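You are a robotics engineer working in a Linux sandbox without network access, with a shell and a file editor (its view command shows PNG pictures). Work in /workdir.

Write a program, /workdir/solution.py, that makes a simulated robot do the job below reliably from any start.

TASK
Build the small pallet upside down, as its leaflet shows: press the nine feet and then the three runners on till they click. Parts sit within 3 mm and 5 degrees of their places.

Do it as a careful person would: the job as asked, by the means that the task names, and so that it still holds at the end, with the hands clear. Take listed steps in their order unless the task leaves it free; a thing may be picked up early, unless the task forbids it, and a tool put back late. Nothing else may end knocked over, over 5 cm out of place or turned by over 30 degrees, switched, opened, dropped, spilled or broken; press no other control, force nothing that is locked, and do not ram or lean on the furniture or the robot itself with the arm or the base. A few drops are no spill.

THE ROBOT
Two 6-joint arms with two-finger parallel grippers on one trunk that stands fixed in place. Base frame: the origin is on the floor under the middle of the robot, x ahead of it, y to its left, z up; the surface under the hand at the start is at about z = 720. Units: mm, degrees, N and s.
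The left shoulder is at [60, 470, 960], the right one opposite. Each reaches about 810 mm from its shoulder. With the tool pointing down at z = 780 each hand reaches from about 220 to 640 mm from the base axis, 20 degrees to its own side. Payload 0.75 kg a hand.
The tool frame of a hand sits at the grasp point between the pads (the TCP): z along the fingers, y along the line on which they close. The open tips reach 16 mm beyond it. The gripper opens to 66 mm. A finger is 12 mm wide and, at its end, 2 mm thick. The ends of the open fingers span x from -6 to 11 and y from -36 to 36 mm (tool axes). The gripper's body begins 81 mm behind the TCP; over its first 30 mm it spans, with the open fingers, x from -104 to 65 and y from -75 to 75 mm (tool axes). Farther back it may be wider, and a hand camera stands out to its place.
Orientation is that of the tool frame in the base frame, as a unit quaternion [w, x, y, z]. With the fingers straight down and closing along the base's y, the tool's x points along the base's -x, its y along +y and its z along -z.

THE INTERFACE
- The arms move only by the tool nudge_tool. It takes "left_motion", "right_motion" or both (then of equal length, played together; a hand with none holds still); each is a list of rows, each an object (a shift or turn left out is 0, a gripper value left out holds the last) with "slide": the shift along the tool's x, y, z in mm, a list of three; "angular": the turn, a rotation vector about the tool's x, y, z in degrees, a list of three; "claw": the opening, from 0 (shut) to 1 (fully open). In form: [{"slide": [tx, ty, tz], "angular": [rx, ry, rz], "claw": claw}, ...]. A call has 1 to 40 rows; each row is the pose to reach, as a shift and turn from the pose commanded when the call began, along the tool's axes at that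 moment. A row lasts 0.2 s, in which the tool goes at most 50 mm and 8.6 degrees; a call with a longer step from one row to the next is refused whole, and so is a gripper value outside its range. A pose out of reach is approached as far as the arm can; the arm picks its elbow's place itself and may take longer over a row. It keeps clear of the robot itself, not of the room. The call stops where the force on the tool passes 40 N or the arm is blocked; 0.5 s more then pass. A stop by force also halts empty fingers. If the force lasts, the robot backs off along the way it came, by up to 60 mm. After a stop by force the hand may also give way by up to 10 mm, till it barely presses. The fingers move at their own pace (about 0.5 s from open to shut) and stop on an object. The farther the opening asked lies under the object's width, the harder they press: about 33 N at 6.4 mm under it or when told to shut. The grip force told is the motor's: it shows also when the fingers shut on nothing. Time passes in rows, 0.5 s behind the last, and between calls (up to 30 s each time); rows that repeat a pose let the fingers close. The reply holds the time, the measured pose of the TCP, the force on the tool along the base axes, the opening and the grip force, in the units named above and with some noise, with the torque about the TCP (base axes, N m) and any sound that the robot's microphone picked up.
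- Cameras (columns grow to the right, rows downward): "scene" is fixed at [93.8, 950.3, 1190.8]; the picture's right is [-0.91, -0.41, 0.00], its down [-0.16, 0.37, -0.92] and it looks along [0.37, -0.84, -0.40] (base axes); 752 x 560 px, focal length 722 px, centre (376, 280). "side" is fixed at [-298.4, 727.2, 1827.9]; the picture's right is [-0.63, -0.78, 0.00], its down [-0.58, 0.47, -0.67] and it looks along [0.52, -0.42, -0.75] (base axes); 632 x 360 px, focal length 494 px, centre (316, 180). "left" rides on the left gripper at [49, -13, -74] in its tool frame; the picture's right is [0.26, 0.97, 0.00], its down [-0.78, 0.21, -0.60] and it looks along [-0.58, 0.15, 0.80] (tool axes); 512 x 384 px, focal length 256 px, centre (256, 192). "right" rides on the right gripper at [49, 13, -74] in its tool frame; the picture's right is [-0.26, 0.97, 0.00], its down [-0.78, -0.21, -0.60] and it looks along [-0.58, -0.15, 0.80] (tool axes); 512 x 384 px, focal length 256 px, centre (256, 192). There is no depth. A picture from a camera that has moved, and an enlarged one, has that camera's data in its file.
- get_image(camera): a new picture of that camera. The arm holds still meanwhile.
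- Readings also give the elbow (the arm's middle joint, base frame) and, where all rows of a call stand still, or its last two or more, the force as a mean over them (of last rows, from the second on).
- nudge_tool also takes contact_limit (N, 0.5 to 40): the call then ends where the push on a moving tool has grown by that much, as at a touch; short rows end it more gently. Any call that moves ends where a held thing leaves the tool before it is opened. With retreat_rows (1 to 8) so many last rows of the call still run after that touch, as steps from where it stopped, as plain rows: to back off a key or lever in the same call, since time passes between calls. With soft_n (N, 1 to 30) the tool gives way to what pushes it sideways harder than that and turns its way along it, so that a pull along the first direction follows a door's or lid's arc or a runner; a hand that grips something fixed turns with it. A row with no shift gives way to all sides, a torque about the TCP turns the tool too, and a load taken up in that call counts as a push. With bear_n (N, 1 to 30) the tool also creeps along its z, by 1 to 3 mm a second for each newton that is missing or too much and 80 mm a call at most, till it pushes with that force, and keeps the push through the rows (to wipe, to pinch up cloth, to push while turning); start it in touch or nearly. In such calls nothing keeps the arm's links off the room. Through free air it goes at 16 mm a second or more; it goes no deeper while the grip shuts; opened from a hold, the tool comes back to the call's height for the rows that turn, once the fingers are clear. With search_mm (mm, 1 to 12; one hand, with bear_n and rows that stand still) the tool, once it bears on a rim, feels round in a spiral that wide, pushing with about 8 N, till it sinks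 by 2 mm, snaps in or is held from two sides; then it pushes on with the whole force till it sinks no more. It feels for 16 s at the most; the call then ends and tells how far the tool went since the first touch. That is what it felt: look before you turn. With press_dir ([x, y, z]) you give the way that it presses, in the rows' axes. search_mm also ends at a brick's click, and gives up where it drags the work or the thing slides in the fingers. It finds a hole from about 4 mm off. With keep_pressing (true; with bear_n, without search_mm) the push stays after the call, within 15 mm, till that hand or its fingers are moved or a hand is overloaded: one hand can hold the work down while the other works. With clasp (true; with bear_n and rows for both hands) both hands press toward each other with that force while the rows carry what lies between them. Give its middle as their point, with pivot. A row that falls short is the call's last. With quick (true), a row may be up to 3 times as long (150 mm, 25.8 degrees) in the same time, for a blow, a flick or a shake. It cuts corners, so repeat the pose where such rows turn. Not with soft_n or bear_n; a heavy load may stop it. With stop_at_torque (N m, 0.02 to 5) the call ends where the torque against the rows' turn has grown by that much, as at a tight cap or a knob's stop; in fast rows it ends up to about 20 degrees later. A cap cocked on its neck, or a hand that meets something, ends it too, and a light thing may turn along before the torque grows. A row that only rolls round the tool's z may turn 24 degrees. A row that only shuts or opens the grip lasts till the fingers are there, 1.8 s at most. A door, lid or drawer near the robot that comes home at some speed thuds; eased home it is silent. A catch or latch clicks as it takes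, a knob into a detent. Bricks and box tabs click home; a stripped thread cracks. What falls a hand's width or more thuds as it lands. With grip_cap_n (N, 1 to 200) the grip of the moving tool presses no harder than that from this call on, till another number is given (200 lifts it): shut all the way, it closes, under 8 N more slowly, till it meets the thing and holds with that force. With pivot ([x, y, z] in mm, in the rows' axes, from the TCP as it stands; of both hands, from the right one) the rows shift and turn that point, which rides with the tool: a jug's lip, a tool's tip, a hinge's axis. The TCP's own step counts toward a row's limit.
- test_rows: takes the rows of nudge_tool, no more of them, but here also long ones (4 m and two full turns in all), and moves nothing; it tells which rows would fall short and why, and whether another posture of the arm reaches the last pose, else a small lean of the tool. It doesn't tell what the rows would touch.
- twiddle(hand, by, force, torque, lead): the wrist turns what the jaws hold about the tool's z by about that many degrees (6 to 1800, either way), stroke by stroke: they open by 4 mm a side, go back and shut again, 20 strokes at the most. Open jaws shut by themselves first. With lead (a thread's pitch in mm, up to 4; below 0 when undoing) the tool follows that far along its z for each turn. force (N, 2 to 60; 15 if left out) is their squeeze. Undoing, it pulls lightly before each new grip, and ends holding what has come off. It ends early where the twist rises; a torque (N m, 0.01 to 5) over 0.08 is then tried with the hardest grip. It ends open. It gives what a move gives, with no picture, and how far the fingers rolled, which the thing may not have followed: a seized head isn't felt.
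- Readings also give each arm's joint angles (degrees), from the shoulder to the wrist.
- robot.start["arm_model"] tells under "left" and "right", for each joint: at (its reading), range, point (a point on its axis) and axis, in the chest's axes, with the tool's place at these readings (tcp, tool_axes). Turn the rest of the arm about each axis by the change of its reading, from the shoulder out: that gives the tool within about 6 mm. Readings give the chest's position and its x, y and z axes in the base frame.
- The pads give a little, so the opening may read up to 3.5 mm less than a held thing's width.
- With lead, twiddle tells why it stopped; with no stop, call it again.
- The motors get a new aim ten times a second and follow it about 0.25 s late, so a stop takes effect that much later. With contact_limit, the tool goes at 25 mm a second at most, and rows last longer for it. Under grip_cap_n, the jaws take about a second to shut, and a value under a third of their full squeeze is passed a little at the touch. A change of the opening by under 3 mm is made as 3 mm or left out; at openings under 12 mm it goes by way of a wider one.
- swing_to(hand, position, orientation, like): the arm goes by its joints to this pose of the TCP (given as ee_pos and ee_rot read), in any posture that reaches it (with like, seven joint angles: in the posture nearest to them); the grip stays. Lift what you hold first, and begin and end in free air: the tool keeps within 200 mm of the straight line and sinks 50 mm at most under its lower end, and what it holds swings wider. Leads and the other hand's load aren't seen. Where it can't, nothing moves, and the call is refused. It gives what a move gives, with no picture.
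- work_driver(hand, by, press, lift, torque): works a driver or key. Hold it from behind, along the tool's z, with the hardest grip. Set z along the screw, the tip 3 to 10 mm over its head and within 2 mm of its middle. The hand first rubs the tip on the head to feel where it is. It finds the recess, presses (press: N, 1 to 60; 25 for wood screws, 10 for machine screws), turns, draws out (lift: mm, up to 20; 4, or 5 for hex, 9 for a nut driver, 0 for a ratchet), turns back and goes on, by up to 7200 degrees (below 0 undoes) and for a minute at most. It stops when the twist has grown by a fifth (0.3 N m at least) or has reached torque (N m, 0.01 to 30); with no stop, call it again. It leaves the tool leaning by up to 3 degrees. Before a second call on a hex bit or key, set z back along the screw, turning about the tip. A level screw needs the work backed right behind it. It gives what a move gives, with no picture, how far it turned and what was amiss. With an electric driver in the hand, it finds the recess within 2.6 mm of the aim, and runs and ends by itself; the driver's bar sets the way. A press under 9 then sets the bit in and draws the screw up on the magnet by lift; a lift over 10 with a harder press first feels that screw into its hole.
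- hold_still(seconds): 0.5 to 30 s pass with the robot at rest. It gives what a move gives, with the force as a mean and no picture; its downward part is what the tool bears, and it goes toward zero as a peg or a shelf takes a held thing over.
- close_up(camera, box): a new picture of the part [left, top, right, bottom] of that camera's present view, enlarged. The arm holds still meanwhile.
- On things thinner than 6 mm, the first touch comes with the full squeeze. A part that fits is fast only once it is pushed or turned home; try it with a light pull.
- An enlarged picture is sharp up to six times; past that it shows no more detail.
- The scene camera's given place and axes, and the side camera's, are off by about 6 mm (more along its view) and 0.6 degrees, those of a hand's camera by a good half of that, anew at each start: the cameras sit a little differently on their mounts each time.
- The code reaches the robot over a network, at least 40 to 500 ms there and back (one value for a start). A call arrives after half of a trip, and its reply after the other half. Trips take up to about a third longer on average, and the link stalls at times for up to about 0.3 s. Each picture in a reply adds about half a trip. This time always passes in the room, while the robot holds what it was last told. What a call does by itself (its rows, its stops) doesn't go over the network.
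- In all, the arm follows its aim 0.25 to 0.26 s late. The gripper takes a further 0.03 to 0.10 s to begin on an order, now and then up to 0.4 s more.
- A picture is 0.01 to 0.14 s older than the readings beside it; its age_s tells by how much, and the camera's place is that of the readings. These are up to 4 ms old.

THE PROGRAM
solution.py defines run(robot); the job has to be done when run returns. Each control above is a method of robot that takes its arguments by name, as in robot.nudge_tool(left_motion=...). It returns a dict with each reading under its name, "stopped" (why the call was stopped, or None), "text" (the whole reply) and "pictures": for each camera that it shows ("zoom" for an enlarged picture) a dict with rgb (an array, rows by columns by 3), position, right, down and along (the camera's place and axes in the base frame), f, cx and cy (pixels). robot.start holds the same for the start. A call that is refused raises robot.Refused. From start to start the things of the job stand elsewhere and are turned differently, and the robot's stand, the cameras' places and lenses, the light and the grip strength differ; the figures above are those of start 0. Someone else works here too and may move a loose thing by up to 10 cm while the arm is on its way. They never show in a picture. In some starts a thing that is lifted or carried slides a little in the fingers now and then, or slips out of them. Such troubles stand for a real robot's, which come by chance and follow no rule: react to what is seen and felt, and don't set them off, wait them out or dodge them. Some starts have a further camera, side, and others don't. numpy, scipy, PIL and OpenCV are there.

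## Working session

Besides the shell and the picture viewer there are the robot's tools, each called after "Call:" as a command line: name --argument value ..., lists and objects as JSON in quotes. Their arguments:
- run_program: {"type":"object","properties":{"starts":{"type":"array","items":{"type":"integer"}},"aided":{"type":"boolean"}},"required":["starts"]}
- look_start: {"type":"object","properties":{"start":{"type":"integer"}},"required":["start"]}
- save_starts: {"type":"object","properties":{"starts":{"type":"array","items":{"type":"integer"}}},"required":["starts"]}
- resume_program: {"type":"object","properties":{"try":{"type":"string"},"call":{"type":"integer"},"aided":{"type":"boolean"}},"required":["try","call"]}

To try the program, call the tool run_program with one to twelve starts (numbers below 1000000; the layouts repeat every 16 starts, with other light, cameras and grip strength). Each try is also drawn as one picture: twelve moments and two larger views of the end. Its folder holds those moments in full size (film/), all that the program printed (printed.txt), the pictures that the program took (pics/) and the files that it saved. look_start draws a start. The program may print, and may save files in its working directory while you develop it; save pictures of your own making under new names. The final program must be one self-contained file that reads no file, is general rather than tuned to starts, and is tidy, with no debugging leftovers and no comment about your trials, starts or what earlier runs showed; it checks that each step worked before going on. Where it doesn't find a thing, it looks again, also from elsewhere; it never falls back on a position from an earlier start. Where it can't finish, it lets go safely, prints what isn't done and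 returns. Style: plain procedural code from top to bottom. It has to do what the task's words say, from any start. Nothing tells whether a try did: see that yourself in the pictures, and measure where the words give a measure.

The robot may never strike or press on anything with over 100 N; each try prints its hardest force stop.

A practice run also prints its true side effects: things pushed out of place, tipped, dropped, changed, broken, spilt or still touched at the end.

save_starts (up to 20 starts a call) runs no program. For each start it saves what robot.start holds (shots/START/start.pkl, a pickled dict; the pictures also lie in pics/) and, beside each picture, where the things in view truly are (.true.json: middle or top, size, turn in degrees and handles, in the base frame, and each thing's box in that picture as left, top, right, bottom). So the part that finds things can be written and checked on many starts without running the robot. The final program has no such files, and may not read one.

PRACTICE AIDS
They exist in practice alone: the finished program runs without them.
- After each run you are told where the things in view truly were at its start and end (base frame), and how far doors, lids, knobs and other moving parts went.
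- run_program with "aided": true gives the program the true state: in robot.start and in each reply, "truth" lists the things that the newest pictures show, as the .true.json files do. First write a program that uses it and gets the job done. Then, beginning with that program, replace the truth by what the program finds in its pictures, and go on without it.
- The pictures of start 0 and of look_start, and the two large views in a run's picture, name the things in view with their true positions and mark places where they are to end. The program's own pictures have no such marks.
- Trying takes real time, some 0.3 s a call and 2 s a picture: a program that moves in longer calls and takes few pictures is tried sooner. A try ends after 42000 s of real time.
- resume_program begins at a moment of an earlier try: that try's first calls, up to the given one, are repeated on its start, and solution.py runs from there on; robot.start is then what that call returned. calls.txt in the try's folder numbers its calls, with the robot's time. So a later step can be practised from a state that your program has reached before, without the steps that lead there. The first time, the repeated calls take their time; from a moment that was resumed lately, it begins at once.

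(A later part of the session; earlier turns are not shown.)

```bash
cd /workdir && cat src/core.py
```

```text
"""Builds the small pallet upside down: nine feet into the deck, then three runners onto the feet.

The arms are calibrated on the deck's ribs and rings. Each part is found in the hand cameras' pictures, gripped,
lined up over its seat and pressed till it clicks. Lengths are in mm and angles in degrees.
"""
import cv2
import numpy as np
from scipy.optimize import least_squares
from scipy.spatial.transform import Rotation

SIDE = {"left": 1, "right": -1}
UP = np.array([0.0, 0.0, 1.0])
TABLE_Z = 720.0
TRAY_Z = 724.0
CARRY_Z = 885.0
CLEAR_Z = 838.0
WORK_AREA_MIDDLE = (450.0, 50.0)

UPPER_ARM = np.array([59.55, 0.0, 300.0])
FOREARM = 300.0
HAND_LENGTH = 199.7
JOINT_LOW = np.array([-175.0, -104.0, 2.0, -175.0, -105.0, -175.0])
JOINT_HIGH = np.array([175.0, 70.0, 178.0, 175.0, 126.0, 175.0])
JOINT_STIFFNESS = np.array([100.0, 265.0, 260.0, 100.0, 300.0, 100.0])
JOINT_SAG = np.array([0.0, -0.6, 0.1, 0.0, -0.3, 0.0])

DECK_Z = 746.0
RIB_Z = 742.0
ROW_X = 118.4
COLUMN_Y = 168.0
RING_RADIUS = 25.6
RIBS_X = (-79.2, -39.1, 39.1, 79.2)
RIBS_Y = (-126.0, -84.0, -42.0, 42.0, 84.0, 126.0)
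FOOT_SEAT_Z = 766.0
RUNNER_SEAT_Z = 812.0
SOCKETS = [(x, y) for x in (ROW_X, 0.0, -ROW_X) for y in (-COLUMN_Y, 0.0, COLUMN_Y)]

# Calibration of an arm: joint offsets (6), camera shift (3) and turn (3), base shift (3) and lean (2), elbow sag.
CALIBRATION_SPREAD = np.array([1.5, 1.0, 1.0, 3, 3, 3, 3, 3, 3, 0.4, 0.4, 0.4, 4, 4, 12, 0.4, 0.4, 0.4])

# Costs of a planned move.
FEASIBLE = 150.0
IMPOSSIBLE = 1e4

world = {}
arms = {}


class Trouble(Exception):
    """The job can't go on."""


class Mishap(Exception):
    """A step went wrong and can be tried again after a new look."""


# ---------------------------------------------------------------- geometry

def turn(vector):
    """Rotation matrix of a rotation vector in degrees."""
    return cv2.Rodrigues(np.radians(np.asarray(vector, float)))[0]


def turn_of(matrix):
    return np.degrees(Rotation.from_matrix(matrix).as_rotvec())


def about_y(degrees):
    c, s = np.cos(np.radians(degrees)), np.sin(np.radians(degrees))
    return np.array([[c, 0, s], [0, 1, 0], [-s, 0, c]])


def about_z(degrees):
    c, s = np.cos(np.radians(degrees)), np.sin(np.radians(degrees))
    return np.array([[c, -s, 0], [s, c, 0], [0, 0, 1]])


def unit(vector):
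    return vector / np.maximum(np.linalg.norm(vector, axis=-1, keepdims=True), 1e-9)


def wrap(degrees, period=360.0):
    return (degrees + period / 2) % period - period / 2


def heading(vector):
    return np.degrees(np.arctan2(vector[1], vector[0]))


def pointing(yaw, tilt):
    """Tool axes with the fingers down, leaning by tilt toward the compass direction yaw."""
    return about_z(yaw) @ about_y(180.0 - tilt)


# ---------------------------------------------------------------- kinematics

def shoulder(hand):
    return np.array([60.0, 470.0 * SIDE[hand], 960.0])


def chain(hand, q):
    """Nominal tool place, tool axes and Jacobian (mm and degrees per degree) at joint angles q."""
    sign = -SIDE[hand]
    base = shoulder(hand)
    upper = about_z(sign * q[0]) @ about_y(q[1])
    elbow = base + upper @ UPPER_ARM
    fore = upper @ about_y(q[2])
    wrist = elbow + FOREARM * fore[:, 2]
    pitched = fore @ about_z(sign * q[3]) @ about_y(q[4])
    axes = pitched @ about_z(sign * q[5])
    place = wrist + HAND_LENGTH * axes[:, 2]
    spin = np.array([sign * UP, upper[:, 1], upper[:, 1], sign * fore[:, 2], pitched[:, 1], sign * axes[:, 2]])
    lever = place - np.array([base, base, elbow, wrist, wrist, wrist])
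    return place, axes, np.vstack([np.radians(np.cross(spin, lever)).T, spin.T])


def true_tool(hand, q, calibration=None):
    """Where the tool truly is when the joints read q."""
    c = arms[hand]["calibration"] if calibration is None else calibration
    angles = q + c[:6]
    angles[2] += c[17] * np.sin(np.radians(q[1] + q[2]))
    place, axes, jacobian = chain(hand, angles)
    lean = turn([c[15], c[16], 0.0])
    return shoulder(hand) + c[12:15] + lean @ (place - shoulder(hand)), lean @ axes, jacobian


def true_camera(hand, q, calibration=None):
    c = arms[hand]["calibration"] if calibration is None else calibration
    place, axes, _ = true_tool(hand, q, c)
    return place + axes @ (arms[hand]["camera_place"] + c[6:9]), axes @ turn(c[9:12]) @ arms[hand]["camera_axes"]


def solve_joints(hand, q, place, axes):
    """Joint readings near q at which the tool truly has a pose."""
    weight = np.array([1, 1, 1, 3.0, 3.0, 3.0])
    q = np.array(q, float)
    for _ in range(40):
        p, a, jacobian = true_tool(hand, q)
        miss = np.r_[place - p, turn_of(axes @ a.T)] * weight
        jacobian = jacobian * weight[:, None]
        step = np.linalg.solve(jacobian.T @ jacobian + 0.02 * np.eye(6), jacobian.T @ miss)
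        q += step * min(1.0, 15.0 / max(np.abs(step).max(), 1e-9))
        q[2] = max(q[2], 14.0)
        if np.abs(miss).max() < 0.03 or np.abs(step).max() < 0.003:
            break
    return q


def joints_for(hand, place, axes):
    """Joint readings, with the wrist bent downward, that put the tool close to a pose."""
    c, sign = arms[hand]["calibration"], -SIDE[hand]
    lean = turn([c[15], c[16], 0.0])
    axes = lean.T @ axes
    wrist = lean.T @ (place - true_shoulder(hand)) - HAND_LENGTH * axes[:, 2]
    upper, crook = np.linalg.norm(UPPER_ARM), np.arctan2(UPPER_ARM[0], UPPER_ARM[2])
    bend = np.arccos(np.clip((wrist @ wrist - upper ** 2 - FOREARM ** 2) / (2 * upper * FOREARM), -1, 0.99))
    rise = np.arctan2(np.hypot(*wrist[:2]), wrist[2])
    rise -= np.arctan2(FOREARM * np.sin(bend), upper + FOREARM * np.cos(bend))
    local = (about_z(heading(wrist)) @ about_y(np.degrees(rise + bend))).T @ axes
    return np.array([sign * heading(wrist), np.degrees(rise - crook), np.degrees(bend + crook),
                     sign * heading(local[:, 2]), np.degrees(np.arccos(np.clip(local[2, 2], -1, 1))),
                     sign * heading(local[2] * [-1, 1, 1])]) - c[:6]


def true_shoulder(hand):
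    return shoulder(hand) + arms[hand]["calibration"][12:15]


def bearing(hand, place):
    """The compass direction in which a place lies from a hand's shoulder."""
    return heading(place - true_shoulder(hand))


def reach_of(hand, place, axes):
    return np.linalg.norm(place - HAND_LENGTH * axes[:, 2] - true_shoulder(hand))


def within_reach(hand, place, axes, limit=580.0):
    """The place, drawn toward the shoulder if the wrist could not get there."""
    toward = unit((true_shoulder(hand) - place + HAND_LENGTH * axes[:, 2]) * [1, 1, 0])
    return place + toward * max(0.0, reach_of(hand, place, axes) - limit)


def joints_of(hand, reply):
    """Joint readings, refined by the finer reading of the tool's pose."""
    q = np.delete(np.array(reply[hand + "_joint angles"], float), 2)
    w, x, y, z = reply[hand + "_ee_rot"]
    place, axes, jacobian = chain(hand, q)
    miss = np.r_[reply[hand + "_ee_pos"] - place, turn_of(Rotation.from_quat([x, y, z, w]).as_matrix() @ axes.T)]
    weight = np.array([1 / 0.1] * 3 + [1 / 0.06] * 3)
    jacobian = jacobian * weight[:, None]
    return q + np.linalg.solve(jacobian.T @ jacobian + np.eye(6) / 0.04 ** 2, jacobian.T @ (miss * weight))


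def note(reply):
    for hand, arm in arms.items():
        if hand + "_joint angles" in reply:
            arm["q"] = joints_of(hand, reply)
            arm["width"] = reply[hand + "_grip_width"]
    world["snaps"] += sum("snap" in line or "click" in line for line in reply["text"].splitlines() if "heard" in line)
    return reply


def tool(hand):
    return true_tool(hand, arms[hand]["q"])[:2]


def camera_axes_of(picture):
    u, _, vt = np.linalg.svd(np.array([picture["right"], picture["down"], picture["along"]], float).T)
    return u @ vt


def set_up(robot):
    world.clear()
    arms.clear()
    world.update(deck=np.r_[WORK_AREA_MIDDLE, 0.0], snaps=0, surveys=0)
    world.update(loose=[], fitted=[], bench=[], rack=[], failed=[])
    for hand in SIDE:
        q = joints_of(hand, robot.start)
        place, axes, _ = chain(hand, q)
        picture = robot.start["pictures"][hand]
        arms[hand] = {"q": q, "aim": (place, axes), "width": robot.start[hand + "_grip_width"], "load": None,
                      "calibration": np.zeros(len(CALIBRATION_SPREAD)),
                      "lead": np.zeros(6), "bias": JOINT_SAG,
                      "camera_place": axes.T @ (np.array(picture["position"]) - place),
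                      "camera_axes": axes.T @ camera_axes_of(picture)}


# ---------------------------------------------------------------- pictures

def view_of(picture, place, axes):
    rgb = picture["rgb"].astype(np.float32)
    return {"rgb": rgb, "place": place, "axes": axes, "f": picture["f"],
            "centre": np.array([picture["cx"] - 0.5, picture["cy"] - 0.5])}


def project(view, points):
    """Pixels and depths of points."""
    local = (np.asarray(points, float) - view["place"]) @ view["axes"]
    depth = local[..., 2]
    pixels = view["f"] * local[..., :2] / np.maximum(depth, 1.0)[..., None] + view["centre"]
    return np.where(depth[..., None] > 1.0, pixels, -1e4), depth


def sample(image, pixels):
    pixels = np.clip(pixels, -1e4, 1e4).astype(np.float32)
    return cv2.remap(image, pixels[..., 0], pixels[..., 1], cv2.INTER_LINEAR)


def plane_grid(centre, half_x, half_y, z, step):
    x, y = np.meshgrid(np.arange(-half_x, half_x + step / 2, step), np.arange(-half_y, half_y + step / 2, step),
                       indexing="ij")
    return np.stack([x + centre[0], y + centre[1], np.full_like(x, z)], -1)


def blue_layers(view):
    """Brightness of a view and its mask of deck-blue pixels."""
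    if "blue" not in view:
        rgb = cv2.GaussianBlur(view["rgb"], (0, 0), 0.6)
        view["blue"] = view["free"] * (rgb[..., 2] - 1.15 * np.maximum(rgb[..., 0], rgb[..., 1]) > 6)
        view["deck_light"] = 0.5 * (rgb[..., 1] + rgb[..., 2])
    return view["deck_light"], view["blue"]


# ---------------------------------------------------------------- the deck

def on_deck(deck, x, y, z):
    """World place of a point given in the deck's axes; deck is (x, y, yaw)."""
    return about_z(deck[2]) @ np.array([x, y, z], float) + [deck[0], deck[1], 0.0]


def in_deck(points):
    return (points - np.r_[world["deck"][:2], 0.0]) @ about_z(world["deck"][2])


def floor_under(points):
    """The height of what a loose part rests on there."""
    local = np.abs(in_deck(points))
    return np.where((local[..., 0] < 152) & (local[..., 1] < 202), RIB_Z, TABLE_Z + 2)


def deck_marks():
    """Points and normals on the rings' outer edges and along the ribs' middles, and which of them are ribs."""
    rows = []
    for x, y in SOCKETS:
        for a in np.radians(np.arange(0, 360, 10)):
            rows.append([x + RING_RADIUS * np.cos(a), y + RING_RADIUS * np.sin(a), DECK_Z, np.cos(a), np.sin(a), 0, 0])
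    for x in RIBS_X:
        rows += [[x, y, RIB_Z, 1, 0, 0, 1] for y in np.arange(-189, 190, 6.0) if np.abs(y - np.array(RIBS_Y)).min() > 5]
    for y in RIBS_Y:
        rows += [[x, y, RIB_Z, 0, 1, 0, 1] for x in np.arange(-138, 139, 6.0) if np.abs(x - np.array(RIBS_X)).min() > 5]
    rows = np.array(rows, float)
    return rows[:, :3], rows[:, 3:6], rows[:, 6] > 0


DECK_MARKS = deck_marks()


def peaks(response, offsets):
    """Place and height of the highest peak in each row; the height is 0 where a row has none."""
    inner = response[:, 1:-1]
    crest = np.where((inner >= response[:, :-2]) & (inner >= response[:, 2:]), inner, 0.0)
    best = crest.argmax(1) + 1
    k = np.arange(len(response))
    a, b, c = response[k, best - 1], response[k, best], response[k, best + 1]
    shift = np.clip(0.5 * (a - c) / np.minimum(a - 2 * b + c, -1e-6), -1, 1)
    return offsets[best] + shift * (offsets[1] - offsets[0]), crest.max(1)


def hidden_by(feet, eye, points):
    """Which of the points lie behind one of these feet as seen from eye."""
    hidden = np.zeros(len(points), bool)
    rays, distances = unit(points - eye), np.linalg.norm(points - eye, axis=1)
    for foot in feet:
        for height in (0, 10, 20, 28):
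            toward = foot["place"] + height * foot["axes"][:, 2] - eye
            hidden |= (np.linalg.norm(np.cross(rays, toward), axis=1) < 22) & (rays @ toward < distances)
    return hidden


def fit_camera_to_deck(view, deck, reaches, spread, feet):
    """Moves a view's camera until the deck's ribs and rings match; spread is its doubt in mm and degrees."""
    light, blue = blue_layers(view)
    blue = cv2.erode(blue, np.ones((3, 3), np.uint8))
    points, normals, is_rib = DECK_MARKS
    points = points @ about_z(deck[2]).T + [deck[0], deck[1], 0.0]
    normals = normals @ about_z(deck[2]).T
    moved = dict(view)
    prior = np.diag(np.repeat([spread[0], spread[1]], 3) ** -2.0)
    for reach in reaches:
        pixels, depth = project(moved, points)
        along = unit(project(moved, points + np.cross(UP, normals))[0] - pixels)
        across = np.stack([along[:, 1], -along[:, 0]], 1)
        scale = (across * (project(moved, points + normals)[0] - pixels)).sum(1)
        across *= np.sign(scale)[:, None]
        scale = np.maximum(np.abs(scale), 1e-3)
        offsets = np.linspace(-reach, reach, 25)
        line = pixels[:, None] + across[:, None] * (offsets * scale[:, None])[..., None]
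        gap = np.where(is_rib, np.maximum(2.4 * scale, 1.6), np.maximum(0.5 * scale, 1.0))
        side = (across * gap[:, None])[:, None]
        before, middle, after = sample(light, line - side), sample(light, line), sample(light, line + side)
        offset, height = peaks(np.where(is_rib[:, None], middle - 0.5 * (before + after), before - after), offsets)
        seen = (depth > 20) & (scale > 0.2) & (sample(blue, line).min(1) > 0.5)
        seen &= ~hidden_by(feet, moved["place"], points)
        found = seen & (height > 4)
        target = pixels + across * (offset * scale)[:, None]
        for _ in range(3):
            local = (points - moved["place"]) @ moved["axes"]
            z = np.maximum(local[:, 2:], 1.0)
            miss = ((target - project(moved, points)[0]) * across).sum(1)
            pull = moved["f"] / z * np.c_[across, -(across * local[:, :2]).sum(1, keepdims=True) / z] @ moved["axes"].T
            jacobian = -np.c_[pull, np.radians(np.cross(points - moved["place"], pull))]
            weight = found / (1 + (miss / (0.2 * reach * scale + 0.1)) ** 2) / (0.6 ** 2 + (0.5 * scale) ** 2)
            weight *= np.where(is_rib, 1.0, 0.5)
            information = jacobian.T @ (jacobian * weight[:, None])
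            so_far = np.r_[moved["place"] - view["place"], turn_of(moved["axes"] @ view["axes"].T)]
            step = np.linalg.solve(information + prior, jacobian.T @ (weight * miss) - prior @ so_far)
            moved["place"] = moved["place"] + step[:3]
            moved["axes"] = turn(step[3:]) @ moved["axes"]
    good = found & (np.abs(miss) < 0.5 + 0.6 * scale)
    moved.update(information=information, matches=int(good.sum()), share=good.sum() / max(seen.sum(), 1),
                 ring_matches=int((good & ~is_rib).sum()))
    return moved


def deck_pattern(step):
    grid = plane_grid((0, 0), 165, 215, 0, step / 3)
    x, y = grid[..., 0], grid[..., 1]
    inside = (np.abs(x) < 150) & (np.abs(y) < 200)
    top = np.zeros_like(inside)
    for sx, sy in SOCKETS:
        top |= np.abs(np.hypot(x - sx, y - sy) - 21) < 4.5
    for rib in RIBS_X:
        top |= inside & (np.abs(x - rib) < 1.5)
    for rib in RIBS_Y:
        top |= inside & (np.abs(y - rib) < 1.5)
    top = cv2.GaussianBlur(top.astype(np.float32), (0, 0), 3.0)[::3, ::3]
    return (top - cv2.GaussianBlur(top, (0, 0), 8 / step)) * inside[::3, ::3], inside[::3, ::3].astype(np.float32)


def search_deck(view, around, span, yaws, scales):
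    """Likely poses (x, y, yaw, scale) of the deck in a view, the best first."""
    step = 3.0
    light, blue = blue_layers(view)
    pattern, inside = deck_pattern(step)
    footprint = np.where(inside > 0, 1.0, -3.0).astype(np.float32)
    grid = plane_grid((0, 0), 165 + span, 215 + span, 0, step)
    found = []
    for yaw in yaws:
        for scale in scales:
            pixels = project(view, scale * grid @ about_z(yaw).T + [around[0], around[1], RIB_Z + 1])[0]
            mask, flat = sample(blue, pixels), np.log(sample(light, pixels) + 15)
            mean = cv2.GaussianBlur(flat * mask, (0, 0), 8 / step) / (cv2.GaussianBlur(mask, (0, 0), 8 / step) + 1e-3)
            score = cv2.matchTemplate((flat - mean) * mask, pattern, cv2.TM_CCORR)
            score += 0.02 * cv2.matchTemplate(mask, footprint, cv2.TM_CCORR)
            _, value, _, (j, i) = cv2.minMaxLoc(score)
            middle = scale * about_z(yaw) @ [i * step - span, j * step - span, 0]
            found.append((value, (around[0] + middle[0], around[1] + middle[1], yaw, scale)))
    return [pose for _, pose in sorted(found, reverse=True)]


def is_good_fit(fit):
    return fit["matches"] >= 120 and fit["share"] > 0.6 and (fit["ring_matches"] >= 20 or len(world["fitted"]) > 2)


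def locate_from_deck(view, span, yaw_span):
    """The pose of a poorly known camera in the deck's own frame, or None."""
    fits, deck = [], world["deck"]
    yaws = deck[2] + np.arange(-yaw_span, yaw_span + 1, 2)
    for x, y, yaw, scale in search_deck(view, deck, span, yaws, (0.94, 1.0, 1.06))[:3]:
        back = about_z(-yaw)
        guess = dict(view, axes=back @ view["axes"], place=back @ (view["place"] - [x, y, RIB_Z]) / scale + RIB_Z * UP)
        fit = fit_camera_to_deck(guess, np.zeros(3), (9, 9, 6, 6, 4, 2.5, 2), (30, 8),
                                 [seat for seat in world["fitted"] if seat["shape"] is FOOT])
        fits.append(fit)
        if is_good_fit(fit) and fit["share"] > 0.75:
            break
    best = max(fits, key=lambda fit: fit["matches"])
    return best if is_good_fit(best) else None


# ---------------------------------------------------------------- motion

def send(robot, hand, poses, claw=None):
    """Plays commanded poses (in the readings' frame) as rows, splitting steps that are too long."""
    arm, path = arms[hand], []
    place, axes = arm["aim"]
    for p, a in poses:
        swing = turn_of(a @ axes.T)
        pieces = int(max(np.linalg.norm(p - place) / 48, np.linalg.norm(swing) / 8.3)) + 1
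        path += [(place + (p - place) * i / pieces, turn(swing * i / pieces) @ axes) for i in range(1, pieces + 1)]
        place, axes = p, a
    for first in range(0, len(path), 40):
        place, axes = arm["aim"]
        rows = [{"slide": (axes.T @ (p - place)).tolist(), "angular": turn_of(axes.T @ a).tolist()}
                for p, a in path[first:first + 40]]
        if claw is not None:
            for row in rows:
                row["claw"] = float(claw)
        reply = note(robot.nudge_tool(**{hand + "_motion": rows}))
        arm["aim"] = path[first:first + 40][-1]
        if reply["stopped"]:
            arm["aim"] = chain(hand, arm["q"])[:2]
            break
        if "out of reach" in reply["text"]:
            renew_aim(hand)
            reply = dict(reply, stopped="out of reach")
            break
    if arm["load"] and (arm["width"] < 20 or "left the tool" in reply["text"]):
        arm["load"] = None
        raise Mishap("a part slipped from the " + hand + " hand")
    return reply


def command_for(hand, q):
    """The joint command that brings the joints to q against their sag and friction."""
    radius = np.linalg.norm((chain(hand, q)[0] - shoulder(hand))[:2])
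    return q + arms[hand]["bias"] + arms[hand]["lead"] * [0.18, 0.45 + 0.0012 * radius, 0.35, 0.25, 0.3, 0.25]


def renew_aim(hand):
    """Reckons the commanded pose anew from where the arm rests."""
    arm = arms[hand]
    arm["bias"] = JOINT_SAG
    arm["aim"] = chain(hand, command_for(hand, arm["q"]))[:2]


def leave_joint_ends(robot, hand):
    """Lifts the hand a little by its shoulder and takes all joints off their ends."""
    q = arms[hand]["q"]
    free = np.clip(q - [0, 4, 0, 0, 0, 0], JOINT_LOW + 7, JOINT_HIGH - 7)
    send(robot, hand, [chain(hand, command_for(hand, q + share * (free - q)))[:2] for share in np.arange(1, 9) / 8])


def follow(robot, hand, waypoints, claw=None, pace=30.0, learn=True):
    """Leads the joints through waypoints, with the commands ahead of them by the joints' friction."""
    arm = arms[hand]
    waypoints = np.array([arm["q"]] + list(waypoints))
    poses = [chain(hand, q)[:2] for q in waypoints]
    lengths = [max(np.linalg.norm(b[0] - a[0]) / pace, np.linalg.norm(turn_of(b[1] @ a[1].T)) / 5.0, 1e-6)
               for a, b in zip(poses, poses[1:])]
    marks = np.r_[0, np.cumsum(lengths)]
    count = int(np.ceil(marks[-1])) + 1
    stations = marks[-1] * (0.5 - 0.5 * np.cos(np.pi * np.arange(1, count + 1) / count))
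    last, aims = waypoints[0], []
    for s in stations:
        q = np.array([np.interp(s, marks, joint) for joint in waypoints.T])
        arm["lead"] = np.clip(arm["lead"] + (q - last) / 0.2, -1, 1)
        aims.append(chain(hand, command_for(hand, q))[:2])
        last = q
    stopped = send(robot, hand, aims, claw)["stopped"]
    if stopped == "out of reach":
        leave_joint_ends(robot, hand)
    if stopped:
        raise Mishap("the " + hand + " arm was stopped on its way")
    if np.linalg.norm(chain(hand, arm["q"])[0] - poses[-1][0]) > 40:
        renew_aim(hand)
        raise Mishap("the " + hand + " arm didn't get to its aim")
    if learn:
        jacobian = chain(hand, last)[2] * np.array([1, 1, 1, 3.0, 3.0, 3.0])[:, None]
        felt = jacobian.T @ jacobian
        miss = np.linalg.solve(felt + 0.3 * np.eye(6), felt @ (last - arm["q"]))
        arm["bias"] = np.clip(arm["bias"] + 0.6 * np.clip(miss, -1.5, 1.5), -4, 4)


def joint_path(hand, q, targets):
    """Joint waypoints from q on that take the true tool along straight lines through the target poses."""
    place, axes, _ = true_tool(hand, q)
    waypoints = []
    for goal_place, goal_axes in targets:
        swing = turn_of(goal_axes @ axes.T)
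        pieces = int(max(np.linalg.norm(goal_place - place) / 25, np.linalg.norm(swing) / 15)) + 1
        for i in range(1, pieces + 1):
            q = solve_joints(hand, q, place + (goal_place - place) * i / pieces, turn(swing * i / pieces) @ axes)
            waypoints.append(q)
        place, axes = goal_place, goal_axes
    return waypoints


def move(robot, hand, place, axes, pace=30.0, learn=True):
    follow(robot, hand, joint_path(hand, arms[hand]["q"], [(place, axes)]), None, pace, learn)


def settle(robot, hand, place, axes, tolerance):
    """Moves slowly to a nearby pose, and once or twice more if the arm comes to rest beside it."""
    bias = arms[hand]["bias"]
    for _ in range(3):
        move(robot, hand, place, axes, 15.0)
        miss = np.linalg.norm((tool(hand)[0] - place) * [1, 1, 0.6])
        if miss < tolerance or miss > 12:
            break
    if miss > tolerance + 3.5:
        arms[hand]["bias"] = bias
        raise Mishap("something is in the way of the " + hand + " hand")


def overhead(hand, place, axes):
    return within_reach(hand, np.r_[place[:2], max(place[2], CARRY_Z)], axes, 588.0)


def hand_points(width):
    """Points in the tool's axes: on the fingers, on the rail and the cameras behind them, and on their way in."""
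    fingers = [[x * (6.5 + 0.29 * back), side * (width / 2 + outer * (3 + 0.42 * back)), 16 - back]
               for back in range(0, 73, 12) for x in (-1, 0, 1) for outer in (0, 1) for side in (-1, 1)]
    rail = [[x, y, -81] for x in (-25, 25) for y in range(-75, 76, 25)]
    cameras = [[x, y, z] for x, z in ((45, -62), (65, -72), (65, -90), (-60, -111), (-104, -111)) for y in (-25, 0, 25)]
    return np.vstack([fingers] + [np.array(rail + cameras) - back * UP for back in (0, 25, 50)])


def travel(robot, hand, place, axes, claw=None):
    """Goes up, across with the wrist's joints turning evenly and all that it carries kept high, and down to a pose."""
    load, carried = arms[hand]["load"], hand_points(66)
    if load:
        carried = np.vstack([carried, np.vstack(load["shape"]) @ load["axes"].T + load["place"]])
    here, attitude = tool(hand)
    here, there = overhead(hand, here, attitude), overhead(hand, place, axes)
    waypoints = joint_path(hand, arms[hand]["q"], [(here, attitude)])
    first, last = waypoints[-1], solve_joints(hand, joints_for(hand, there, axes), there, axes)
    pieces = int(max(np.linalg.norm(there - here) / 30, np.abs(last - first).max() / 6)) + 1
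    for share in np.arange(1, pieces + 1) / pieces:
        q = first + share * (last - first)
        for _ in range(8):
            p, a, jacobian = true_tool(hand, q)
            jacobian, target = jacobian[:3, :3], here + share * (there - here)
            target[2] = max(target[2], CLEAR_Z - (carried @ a[2]).min())
            q[:3] += np.linalg.solve(jacobian.T @ jacobian + 0.5 * np.eye(3), jacobian.T @ (target - p))
            q[2] = max(q[2], 25.0)
        waypoints.append(q)
    follow(robot, hand, waypoints + joint_path(hand, last, [(place, axes)]), claw)
    if np.linalg.norm(tool(hand)[0] - place) > 18 or np.abs(arms[hand]["bias"] - JOINT_SAG).max() > 2.5:
        renew_aim(hand)
        move(robot, hand, place, axes)


def set_claw(robot, hand, claw):
    send(robot, hand, [arms[hand]["aim"]] * 3, claw)


def look(robot, hand):
    """A view from a hand's camera at rest, with its calibrated pose."""
    arm = arms[hand]
    weight = np.array([1 / 0.1] * 3 + [1 / 0.02] * 3)
    for _ in range(3):
        picture = robot.get_image(camera=hand)["pictures"][hand]
        axes = camera_axes_of(picture) @ arm["camera_axes"].T
        place = np.array(picture["position"]) - axes @ arm["camera_place"]
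        p, a, jacobian = chain(hand, arm["q"])
        jacobian = jacobian * weight[:, None]
        miss = np.r_[place - p, turn_of(axes @ a.T)] * weight
        arm["q"] = arm["q"] + np.linalg.solve(jacobian.T @ jacobian + np.eye(6) / 0.5 ** 2, jacobian.T @ miss)
        if np.abs(miss).max() < 15:
            break
    view = view_of(picture, *true_camera(hand, arm["q"]))
    view.update(q=arm["q"].copy(), tool=tool(hand), width=arm["width"])
    return layers(view)


def park(robot, hand):
    rest = np.array([300.0, 400.0 * SIDE[hand], 990.0])
    if np.linalg.norm(tool(hand)[0] - rest) > 50:
        travel(robot, hand, rest, pointing(-15.0 * SIDE[hand], 0))


# ---------------------------------------------------------------- calibration

def fit_calibration(hand, fits, deck_is_known):
    """Fits an arm's calibration, and the deck's pose if unknown, to camera poses; gives each pose's miss in mm."""
    roots = [np.linalg.cholesky(np.linalg.inv(np.linalg.inv(fit["information"] + 1e-4 * np.eye(6))
                                              + np.diag([0.25] * 3 + [0.05] * 3) ** 2)).T for fit in fits]
    spread = np.r_[CALIBRATION_SPREAD, 200.0, 200.0, 20.0]
    if deck_is_known:
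        spread[[0, 12, 13, 18, 19, 20]] = 3.0, 30.0, 30.0, 0.01, 0.01, 0.001

    def misses(c):
        deck = world["deck"] + c[18:]
        back = about_z(-deck[2])
        poses = [true_camera(hand, fit["q"], c) for fit in fits]
        return np.array([np.r_[fit["place"] - back @ (p - [deck[0], deck[1], 0.0]), turn_of(fit["axes"] @ a.T @ back.T)]
                         for fit, (p, a) in zip(fits, poses)])

    def residuals(c):
        return np.r_[np.concatenate([root @ miss for root, miss in zip(roots, misses(c))]), c / spread]

    c = least_squares(residuals, np.r_[arms[hand]["calibration"], 0.0, 0.0, 0.0], x_scale=spread).x
    lengths = np.linalg.norm(misses(c) * [1, 1, 1, 4, 4, 4], axis=1)
    arms[hand]["calibration"] = c[:18]
    world["deck"] = world["deck"] + c[18:]
    return lengths


# Per pose: place from the deck's middle (y toward the hand's side), height, yaw off the arm's line, tilt, roll.
CALIBRATION_POSES = [(-150, 130, 940, 0, -12, 0), (-60, 230, 860, -20, 5, -45), (-40, 90, 840, 15, 25, 0),
                     (-170, 30, 850, 25, 10, 55), (-130, 60, 900, -30, 20, 15), (-40, 20, 900, 0, 15, -75),
                     (-190, 230, 850, -10, 0, 0), (30, 200, 880, -10, 15, -70), (-110, 110, 830, 10, -10, 20)]


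def calibrate(robot, hand, deck_is_known):
    """Finds an arm's reading errors, and the deck, from several views of the deck."""
    side = SIDE[hand]
    for _ in range(3):
        fits = []
        arms[hand]["calibration"] = np.zeros(len(CALIBRATION_SPREAD))
        for dx, dy, z, yaw, tilt, roll in CALIBRATION_POSES:
            place = np.array([world["deck"][0] + dx, world["deck"][1] + side * dy, z if fits else 950.0])
            axes = pointing(bearing(hand, place) + side * yaw, tilt) @ about_z(-side * roll)
            try:
                move(robot, hand, within_reach(hand, place, axes), axes)
            except Mishap as mishap:
                print("looking from where the hand is:", mishap)
            view = look(robot, hand)
            fit = locate_from_deck(view, 50, 6) if fits else locate_from_deck(view, 170, 16)
            if fit is None:
                continue
            fits.append(fit)
            misses = fit_calibration(hand, fits, deck_is_known)
            if misses.max() > 6:
                break
        if len(fits) >= 7 and misses.max() < 3:
            return
    raise Trouble("the " + hand + " hand's camera doesn't find the deck")
```

```bash
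cd /workdir && cat src/see.py
```

```text
# ---------------------------------------------------------------- shapes in pictures

def circle(radius, z, count=28):
    angles = np.linspace(0, 2 * np.pi, count, endpoint=False)
    return np.stack([radius * np.cos(angles), radius * np.sin(angles), np.full(count, z)], 1)


def stadium(radius, z):
    ends = circle(radius, z, 40)
    sides = [[x, y, z] for x in np.arange(-110.0, 111.0, 10.0) for y in (-radius, radius)]
    return np.vstack([ends + np.outer(np.sign(ends[:, 0] + 1e-6), [120.0, 0, 0]), sides])


# A shape is a list of convex pieces. A foot's origin is its middle, a runner's the middle of its top.
FOOT = [np.vstack([circle(12.5, -32), circle(15, -29.5), circle(15, -20)]),
        np.vstack([circle(24.5, -20), circle(24.5, -17.5), circle(22, -10.5)]),
        np.vstack([circle(22, -10.5), circle(21, 18), circle(21, 31), circle(20, 32)])]
FOOT_TOP = [circle(21, 32)]
FOOT_HOLE = [circle(15.3, 29.8)]
RUNNER = [np.vstack([stadium(24, 0), stadium(24, -14)])]
RUNNER_PEGS = [np.vstack([circle(12.5, -26), circle(15, -23.5), circle(15, -14)]) + [x, 0, 0]
               for x in (-ROW_X, 0, ROW_X)]
PEGS_UP = np.diag([1.0, -1.0, -1.0])

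# How well a shape's edges must show for a match, and how far they are sought in each round of a fit.
FOOT_SCORE = 0.55
RUNNER_SCORE = 0.5
SURE_SCORE = 0.62
UPSIDE_DOWN_DOUBT = 0.15
WIDE_REACHES = (12, 10, 8, 6, 4, 3, 2, 1.5)
FINE_REACHES = (2.5, 2, 1.5, 1, 1)


def finger_points(width):
    """Corners of the two fingers in the tool's axes."""
    corners = np.array([[x * half, y, z] for x in (-1, 1) for half, y, z in
                        ((6.5, 0, 16), (6.5, 3, 16), (26, 1, -50), (26, 30, -50), (26, 1, -62), (26, 34, -62))])
    return [(corners + [0, width / 2, 0]) * [1, side, 1] for side in (-1, 1)]


def blank_out(free, view, points, margin):
    """Clears the mask free where a convex body shows in a view, and over a margin in pixels."""
    pixels, depth = project(view, points)
    if depth.min() > 1:
        hull = cv2.convexHull(np.round(pixels).astype(np.int32))
        cv2.fillConvexPoly(free, hull, 0)
        cv2.polylines(free, [hull], True, 0, 2 * margin)


def layers(view):
    """A view's darkness and yellowness, and the mask of what the fingers don't hide."""
    if "dark" not in view:
        rgb = cv2.GaussianBlur(view["rgb"], (0, 0), 0.7)
        bluish = np.maximum(cv2.GaussianBlur(rgb[..., 2] - 1.15 * rgb[..., 0], (0, 0), 0.8) - 3, 0)
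        view["dark"] = -np.log(rgb.mean(2) + 2 * bluish + 8)
        view["yellow"] = 4 * np.maximum(rgb[..., :2].min(2) - rgb[..., 2], 0) / (rgb.sum(2) + 200)
        view["free"] = np.zeros(rgb.shape[:2], np.float32)
        view["free"][3:-3, 3:-3] = 1
        place, axes = view["tool"]
        for finger in finger_points(view["width"]):
            blank_out(view["free"], view, finger @ axes.T + place, 5)
    return view


def without(view, feet):
    """A view in which these feet are masked out."""
    free = view["free"].copy()
    for foot in feet:
        for piece in FOOT:
            blank_out(free, view, piece @ foot["axes"].T + foot["place"], 1)
    return dict(view, free=free)


def outline(view, shape, place, axes, spacing=3.0):
    """Points about every few mm along a shape's outline in a view, and their outward normals in the picture."""
    rims = []
    for piece in shape:
        points = piece @ axes.T + place
        pixels, depth = project(view, points)
        if depth.min() < 12:
            points, pixels = points[depth >= 12], pixels[depth >= 12]
        if len(points) < 8:
            return np.zeros((0, 3)), np.zeros((0, 2))
        order = cv2.convexHull(pixels.astype(np.float32), returnPoints=False)[:, 0]
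        order = np.r_[order, order[0]]
        sides = unit(np.diff(pixels[order], axis=0))
        rims.append((points[order], pixels[order], np.stack([sides[:, 1], -sides[:, 0]], 1)))
    all_points, all_normals = [], []
    for k, (points, _, normals) in enumerate(rims):
        rays = unit(points[1:] + points[:-1] - 2 * view["place"])
        marks = np.r_[0, np.cumsum(np.linalg.norm(np.cross(np.diff(points, axis=0), rays), axis=1))]
        stations = np.arange(spacing / 2, marks[-1], spacing)
        side = np.searchsorted(marks, stations) - 1
        points = np.stack([np.interp(stations, marks, coordinate) for coordinate in points.T], 1)
        pixels, depth = project(view, points)
        outer = np.ones(len(points), bool)
        for _, corners, outward in rims[:k] + rims[k + 1:]:
            outer &= (pixels @ outward.T - (corners[:-1] * outward).sum(1)).max(1) > -0.1 * view["f"] / depth
        all_points.append(points[outer])
        all_normals.append(normals[side][outer])
    return np.vstack(all_points), np.vstack(all_normals)


def edge_marks(view, shape, place, axes):
    """A shape's edges in a view, with signs: 1 where the layer is higher inside, -1 where lower, 0 where either."""
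    points, normals = outline(view, shape, place, axes)
    marks = [(points, normals, np.ones(len(points)))]
    if shape is FOOT and unit(view["place"] - place - 32 * axes[:, 2]) @ axes[:, 2] > 0.2:
        lit = axes[2, 2] > 0.7
        marks[0][2][lit & ((points - place) @ axes[:, 2] > 30.5)] = 0
        in_the_open = lit and np.linalg.norm(view["place"] - place - 32 * axes[:, 2]) > 105
        for ring, sign in ((FOOT_HOLE, 1), (FOOT_TOP, -1))[:1 + int(in_the_open)]:
            points, normals = outline(view, ring, place, axes)
            outward = unit((points - place) @ axes[:, :2]) @ axes[:, :2].T
            shown = sign * (outward * unit(view["place"] - points)).sum(1) < -0.05
            marks.append((points[shown], normals[shown], np.full(shown.sum(), sign)))
    return [np.concatenate(column) for column in zip(*marks)]


def edge_steps(image, pixels, step, signs):
    rise = sample(image, pixels - step) - sample(image, pixels + step)
    return np.where(signs == 0, np.abs(rise) - 0.05, signs * rise)


def layer_of(view, shape):
    return view["dark" if shape is FOOT else "yellow"]


def edge_scores(views, shape, place, axes, shifts, gap):
    """How well a shape's edges show in the views for each shift, from -1 to 1."""
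    total, count = np.zeros(len(shifts)), np.zeros(len(shifts))
    for view in views:
        points, normals, signs = edge_marks(view, shape, place, axes)
        if len(points):
            pixels, depth = project(view, points + shifts[:, None])
            step = normals * np.maximum(gap * view["f"] / np.maximum(depth, 20), 1.2)[..., None]
            seen = sample(view["free"], pixels) > 0.99
            total += (seen * np.tanh(edge_steps(layer_of(view, shape), pixels, step, signs) / 0.15)).sum(1)
            count += seen.sum(1)
    return total / (count + 15)


def fit_shape(views, shape, place, axes, frame, spread, reaches):
    """The pose near the given one at which a shape's edges match the views; spread is its doubt along frame's axes."""
    frame = np.kron(np.eye(2), frame)
    prior = frame @ np.diag(np.array(spread, float) ** -2) @ frame.T
    first_place, first_axes = place, axes
    for reach in reaches:
        pulls, bodies, misses, heights = [], [], [], []
        for view in views:
            points, normals, signs = edge_marks(view, shape, place, axes)
            if not len(points):
                continue
            pixels, depth = project(view, points)
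            scale = (view["f"] / depth)[:, None]
            offsets = np.linspace(-reach, reach, 21)
            line = pixels[:, None] + normals[:, None] * (offsets * scale)[..., None]
            step = (normals * np.maximum(0.5 * scale, 1.0))[:, None]
            offset, height = peaks(edge_steps(layer_of(view, shape), line, step, signs[:, None]), offsets)
            found = (sample(view["free"], line).min(1) > 0.99) & (height > 0.04)
            local = (points - view["place"]) @ view["axes"]
            pull = np.c_[normals, -(normals * local[:, :2]).sum(1) / depth] @ view["axes"].T
            pulls.append(pull[found])
            bodies.append(points[found] - place)
            misses.append(offset[found])
            heights.append(height[found])
        if not pulls:
            break
        jacobian = np.c_[np.vstack(pulls), np.radians(np.cross(np.vstack(bodies), np.vstack(pulls)))]
        miss, strength = np.concatenate(misses), np.minimum(np.concatenate(heights) / 0.2, 1.0)
        so_far = np.r_[place - first_place, turn_of(axes @ first_axes.T)]
        step = np.zeros(6)
        for _ in range(5):
            weight = strength / (1 + ((miss - jacobian @ step) / (0.25 * reach + 0.1)) ** 2)
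            step = np.linalg.solve(jacobian.T @ (jacobian * weight[:, None]) + prior,
                                   jacobian.T @ (weight * miss) - prior @ so_far)
        place, axes = place + step[:3], turn(step[3:]) @ axes
    score = edge_scores(views, shape, place, axes, np.zeros((1, 3)), 1.0)
    return {"shape": shape, "place": place, "axes": axes, "score": score[0]}


def shifts_within(span, step):
    shifts = plane_grid((0, 0), span, span, 0.0, step).reshape(-1, 3)
    return shifts[np.linalg.norm(shifts, axis=1) <= span + 0.1]


# ---------------------------------------------------------------- finding feet

def is_standing(foot):
    return foot["axes"][2, 2] > 0.95


def count_sure(parts):
    return sum(part["score"] > SURE_SCORE for part in parts)


def refit_foot(views, foot, reaches=(3, 2, 1.5)):
    if is_standing(foot):
        return fit_shape(views, FOOT, foot["place"], np.eye(3), np.eye(3), (10, 10, 2, 0.01, 0.01, 0.01), reaches)
    lies_flat = abs(foot["axes"][2, 2]) < 0.2 and floor_under(foot["place"]) < RIB_Z
    frame, spread = about_z(heading(foot["axes"][:, 2])), (10, 10, 2, 0.01, 3 if lies_flat else 10, 10)
    return fit_shape(views, FOOT, foot["place"], foot["axes"], frame, spread, reaches)


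def resting_at(spot, axes):
    """A foot in an attitude on what is under a spot; on the deck it sinks between the ribs."""
    floor, height = floor_under(spot), -(np.vstack(FOOT) @ axes[2]).min()
    return {"place": np.r_[spot[:2], floor + (height + 1 if floor < RIB_Z else 23)], "axes": axes}


def is_grey(views, place):
    """Whether the views show something dark and without colour at a place."""
    shares = []
    for view in views:
        pixels = project(view, place + shifts_within(10, 5)[None])[0]
        free = sample(view["free"], pixels) > 0.99
        rgb = sample(view["rgb"], pixels)[free]
        if len(rgb):
            shares.append(np.mean(np.ptp(rgb, axis=1) < 12 + 0.35 * rgb.max(1)))
    return bool(shares) and np.median(shares) > 0.7


def match_foot(views, guesses, span, taken=()):
    """The best match of a foot within span of one of these poses, which share a spot, and off the taken places."""
    shifts, tries = shifts_within(span, 3.0), []
    for other in taken:
        shifts = shifts[np.linalg.norm((guesses[0]["place"] + shifts - other)[:, :2], axis=1) > 38]
    if not len(shifts):
        return dict(guesses[0], score=0.0)
    for guess in guesses:
        scores = edge_scores(views, FOOT, guess["place"], guess["axes"], shifts, 2.2)
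        tries.append((scores.max(), len(tries), dict(guess, place=guess["place"] + shifts[scores.argmax()])))
    fits = [refit_foot(views, foot, (4, 3, 2, 1.5)) for _, _, foot in tries[:1] + sorted(tries[1:], reverse=True)[:6]]
    best = max(fits, key=lambda fit: fit["score"] - UPSIDE_DOWN_DOUBT * (fit["axes"][2, 2] < -0.9))
    return best if is_grey(views, best["place"]) else dict(best, score=0.0)


def dark_spots(views, centre, half_x, half_y):
    """Places where the views agree on something dark and foot-sized, the plainest first."""
    step = 4.0
    grid = plane_grid(centre, half_x, half_y, 755.0, step)
    total, count = np.zeros(grid.shape[:2], np.float32), np.zeros(grid.shape[:2], np.float32)
    for view in views:
        pixels = project(view, grid)[0]
        free, dark = sample(view["free"], pixels), sample(view["dark"], pixels)
        near, wide = [cv2.GaussianBlur(np.dstack([free * dark, free]), (0, 0), blur / step) for blur in (10, 32)]
        steep = unit(view["place"] - grid)[..., 2].astype(np.float32)
        weight = np.maximum(near[..., 1] - 0.6, 0) * steep ** 4
        total += weight * np.minimum(near[..., 0] / (near[..., 1] + 1e-4) - wide[..., 0] / (wide[..., 1] + 1e-4), 0.5)
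        count += weight
    strength = cv2.GaussianBlur(total / (count + 0.02), (0, 0), 1.0)
    i, j = np.nonzero((strength >= cv2.dilate(strength, np.ones((7, 7), np.uint8))) & (strength > 0.08))
    return grid[i, j][np.argsort(-strength[i, j])][:40]


def find_feet(views, centre, half_x, half_y, seated, expected):
    """The loose feet that the views show in an area: first the upright ones, then in what is left the fallen ones."""
    yaw_steps = {0: 360, 22: 30, 45: 20, 70: 20, 93: 15, 135: 30, 180: 360}
    any_attitude = [about_z(yaw) @ about_y(tilt) for tilt, step in yaw_steps.items() for yaw in range(0, 360, step)]
    feet = []
    for attitudes, least in [([np.eye(3)], SURE_SCORE)] + 3 * [(any_attitude, FOOT_SCORE)]:
        rest, found, count = [without(view, seated + feet) for view in views], [], len(feet)
        for spot in dark_spots(rest, centre, half_x, half_y):
            patch = spot + shifts_within(30, 15)[None]
            near = [view for view in rest if sample(view["free"], project(view, patch)[0]).mean() > 0.3]
            if near:
                guesses = [resting_at(spot, axes) for axes in attitudes]
                found.append(match_foot(near, guesses, 30, [foot["place"] for foot in seated + feet]))
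        for foot in sorted(found, key=lambda foot: -foot["score"]):
            apart = all(np.linalg.norm((foot["place"] - other["place"])[:2]) > 38 for other in feet)
            if apart and foot["score"] > least:
                feet.append(foot)
        if attitudes is any_attitude and (len(feet) == count or count_sure(feet) >= expected):
            break
    return feet


# ---------------------------------------------------------------- finding runners

def refit_runner(views, runner, reaches=(6, 4, 3, 2, 1.5)):
    """Fits a runner at its expected height, slope and lengthwise place, unless another matches clearly better."""
    axes, frame = runner["axes"], about_z(heading(runner["axes"][:, 0]))
    shape, slides = RUNNER if axes[2, 2] > 0 else RUNNER + RUNNER_PEGS, np.arange(-110, 111, 2.0)
    scores = edge_scores(views, shape, runner["place"], axes, np.outer(slides, axes[:, 0]), 2.0) + 0.08 * (slides == 0)
    place = runner["place"] + slides[scores.argmax()] * axes[:, 0]
    kept, free = [fit_shape(views, shape, place, axes, frame, spread, reaches)
                  for spread in ((15, 15, 0.3, 0.1, 0.05, 5), (15, 15, 3, 1, 1, 5))]
    return dict(free if free["score"] > kept["score"] + 0.035 else kept, shape=RUNNER)


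def on_tray(spot, axes):
    """A runner in an attitude on its tray."""
    return {"place": np.r_[spot[:2], TRAY_Z - (np.vstack(RUNNER + RUNNER_PEGS) @ axes[2]).min()], "axes": axes}


def way_up(views, runner):
    """A runner that lies about level, with its pegs up if they show as bright tops within darker flanks, else down."""
    other = dict(runner, place=runner["place"] - 14 * runner["axes"][:, 2], axes=runner["axes"] @ PEGS_UP)
    down, up = (runner, other) if runner["axes"][2, 2] > 0 else (other, runner)
    rings, contrasts = np.array([circle(8, -26), circle(15, -20)]), []
    for view in views:
        for x in (-ROW_X, 0, ROW_X):
            pixels = project(view, (rings + [x, 0, 0]) @ up["axes"].T + up["place"])[0]
            if sample(view["free"], pixels).min() > 0.99 and sample(view["yellow"], pixels).min() > 0.2:
                top, flank = sample(view["dark"], pixels)
                contrasts.append(np.percentile(flank, 75) - np.median(top))
    if abs(runner["axes"][2, 2]) < 0.8 or len(contrasts) < 2:
        return runner
    if np.median(contrasts) < 0.1:
        return down
    if up["axes"][2, 2] < -0.995 and up["place"][2] < TRAY_Z + 14:
        up = on_tray(up["place"], about_z(heading(up["axes"][:, 0])) @ PEGS_UP)
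    return refit_runner(views, up)


def fit_rolled_runner(views, runner):
    """The best match of a runner that leans or lies on its side near a level one."""
    fits, frame = [], about_z(heading(runner["axes"][:, 0]))
    for roll in (-90, -50, -25, 25, 50, 90):
        axes = frame @ turn([roll, 0, 0])
        place = np.r_[runner["place"][:2], floor_under(runner["place"]) + 17 + 8 * abs(axes[2, 1])] + 9 * axes[:, 2]
        fits.append(fit_shape(views, RUNNER + RUNNER_PEGS, place, axes, frame, (15, 15, 8, 8, 2, 5), WIDE_REACHES))
    return dict(max(fits, key=lambda fit: fit["score"]), shape=RUNNER)


def find_runners(views, centre, half_x, half_y):
    """All runners that the views show in an area."""
    step, found = 4.0, []
    cells = plane_grid((0, 0), 160, 160, 0.0, step)
    for height in (749.0, 770.0, 815.0):
        grid = plane_grid(centre, half_x, half_y, height, step)
        total, count = np.zeros(grid.shape[:2], np.float32), np.zeros(grid.shape[:2], np.float32)
        for view in views:
            pixels = project(view, grid)[0]
            weight = sample(view["free"], pixels) * unit(view["place"] - grid)[..., 2].astype(np.float32) ** 4
            total += weight * np.clip(sample(view["yellow"], pixels) / 0.4, 0, 1)
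            count += weight
        yaws, maps = np.arange(-90, 90, 4), []
        for yaw in yaws:
            local = np.abs(cells @ about_z(yaw))
            beyond = np.hypot(np.maximum(local[..., 0] - 120, 0), local[..., 1]) - 24
            inside, border = beyond < 0, (beyond > 4) & (beyond < 16)
            pattern = (inside / inside.sum() - border / border.sum()).astype(np.float32)
            maps.append(cv2.filter2D(total / (count + 0.01), -1, pattern, borderType=cv2.BORDER_CONSTANT))
        best = np.max(maps, 0)
        for i, j in zip(*np.nonzero((best >= cv2.dilate(best, np.ones((11, 11), np.uint8))) & (best > 0.25))):
            axes = about_z(yaws[np.argmax([scores[i, j] for scores in maps])])
            runner = fit_shape(views, RUNNER, grid[i, j], axes, axes, (30, 15, 15, 0.1, 3, 6), WIDE_REACHES)
            if runner["place"][2] < 760 and floor_under(runner["place"]) < RIB_Z:
                runner = refit_runner(views, on_tray(runner["place"], about_z(heading(runner["axes"][:, 0]))))
            if runner["score"] < 0.85:
                rolled = fit_rolled_runner(views, runner)
                runner = rolled if rolled["score"] > runner["score"] + 0.08 else runner
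            found.append(way_up(views, runner))
    runners = []
    for runner in sorted(found, key=lambda runner: -runner["score"]):
        gaps = [np.cross(runner["place"] - other["place"], other["axes"][:, 0])[2] for other in runners]
        if runner["score"] > RUNNER_SCORE and all(abs(gap) > 35 for gap in gaps):
            runners.append(runner)
    return runners


# ---------------------------------------------------------------- looking while holding a part

def fit_load(view, load):
    """The pose in the tool's axes of a held part, which may have slid or turned a little or far between the pads."""
    grasp, frame = view["tool"]
    shape, held_place, held_axes = load["shape"], grasp + frame @ load["place"], frame @ load["axes"]
    spread = (8, 2, 8, 2, 10, 2) if shape is FOOT else (1, 1.5, 1, 1, 8, 2)
    firm = np.minimum(spread, (2, 2, 2, 1, 0.5, 1))
    best = fit_shape([view], shape, held_place, held_axes, frame, firm, FINE_REACHES)
    for scale in (1, 3):
        if shape is FOOT:
            shifts = shifts_within(12 * scale, 1.5)[:, [0, 2, 1]]
            swings = [about_y(angle) for angle in range(-24 * scale, 24 * scale + 1, 4)]
        else:
            shifts = np.outer(np.arange(-11 - 3 * scale, 4 + 3 * scale), load["axes"][:, 2])
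            swings = [about_y(angle) for angle in range(-12 * scale, 12 * scale + 1, 3)]
            if load["tries"] > 1:
                swings += [turn(side * angle * load["axes"][:, 0]) for angle in (8, 13, 18, 23) for side in (-1, 1)]
        fits = []
        for swing in swings:
            place, axes = grasp + frame @ swing @ load["place"], frame @ swing @ load["axes"]
            place = place + frame @ shifts[edge_scores([view], shape, place, axes, shifts @ frame.T, 1.0).argmax()]
            fits.append(fit_shape([view], shape, place, axes, frame, spread, FINE_REACHES))
        slid = max(fits, key=lambda fit: fit["score"] - 0.005 / scale * np.linalg.norm(
            np.r_[fit["place"] - held_place, turn_of(fit["axes"] @ held_axes.T)]))
        if slid["score"] > best["score"] + 0.08:
            best = slid
        if best["score"] > SURE_SCORE:
            break
    return dict(best, place=frame.T @ (best["place"] - grasp), axes=frame.T @ best["axes"])


def follow_deck(view, x, y, parts):
    """Renews the deck's pose from a view, truest around its point (x, y); tells whether the deck seems in its place."""
    deck, feet = world["deck"], [part for part in parts if part["shape"] is FOOT]
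    near = fit_camera_to_deck(view, deck, (4, 2.5, 2), (2, 0.4), feet)
    wide = fit_camera_to_deck(view, deck, (9, 9, 6, 4, 2.5, 2), (6, 0.7), feet)
    fit = wide if wide["matches"] > 1.2 * near["matches"] + 10 else near
    if fit["matches"] < 25 or fit["share"] < 0.68:
        return fit["share"] >= 0.55
    swing = view["axes"] @ fit["axes"].T
    seen = view["place"] + swing @ (on_deck(deck, x, y, DECK_Z) - fit["place"])
    yaw = deck[2] + turn_of(swing)[2]
    world["deck"] = np.r_[(seen - about_z(yaw) @ [x, y, 0.0])[:2], yaw]
    return True
```

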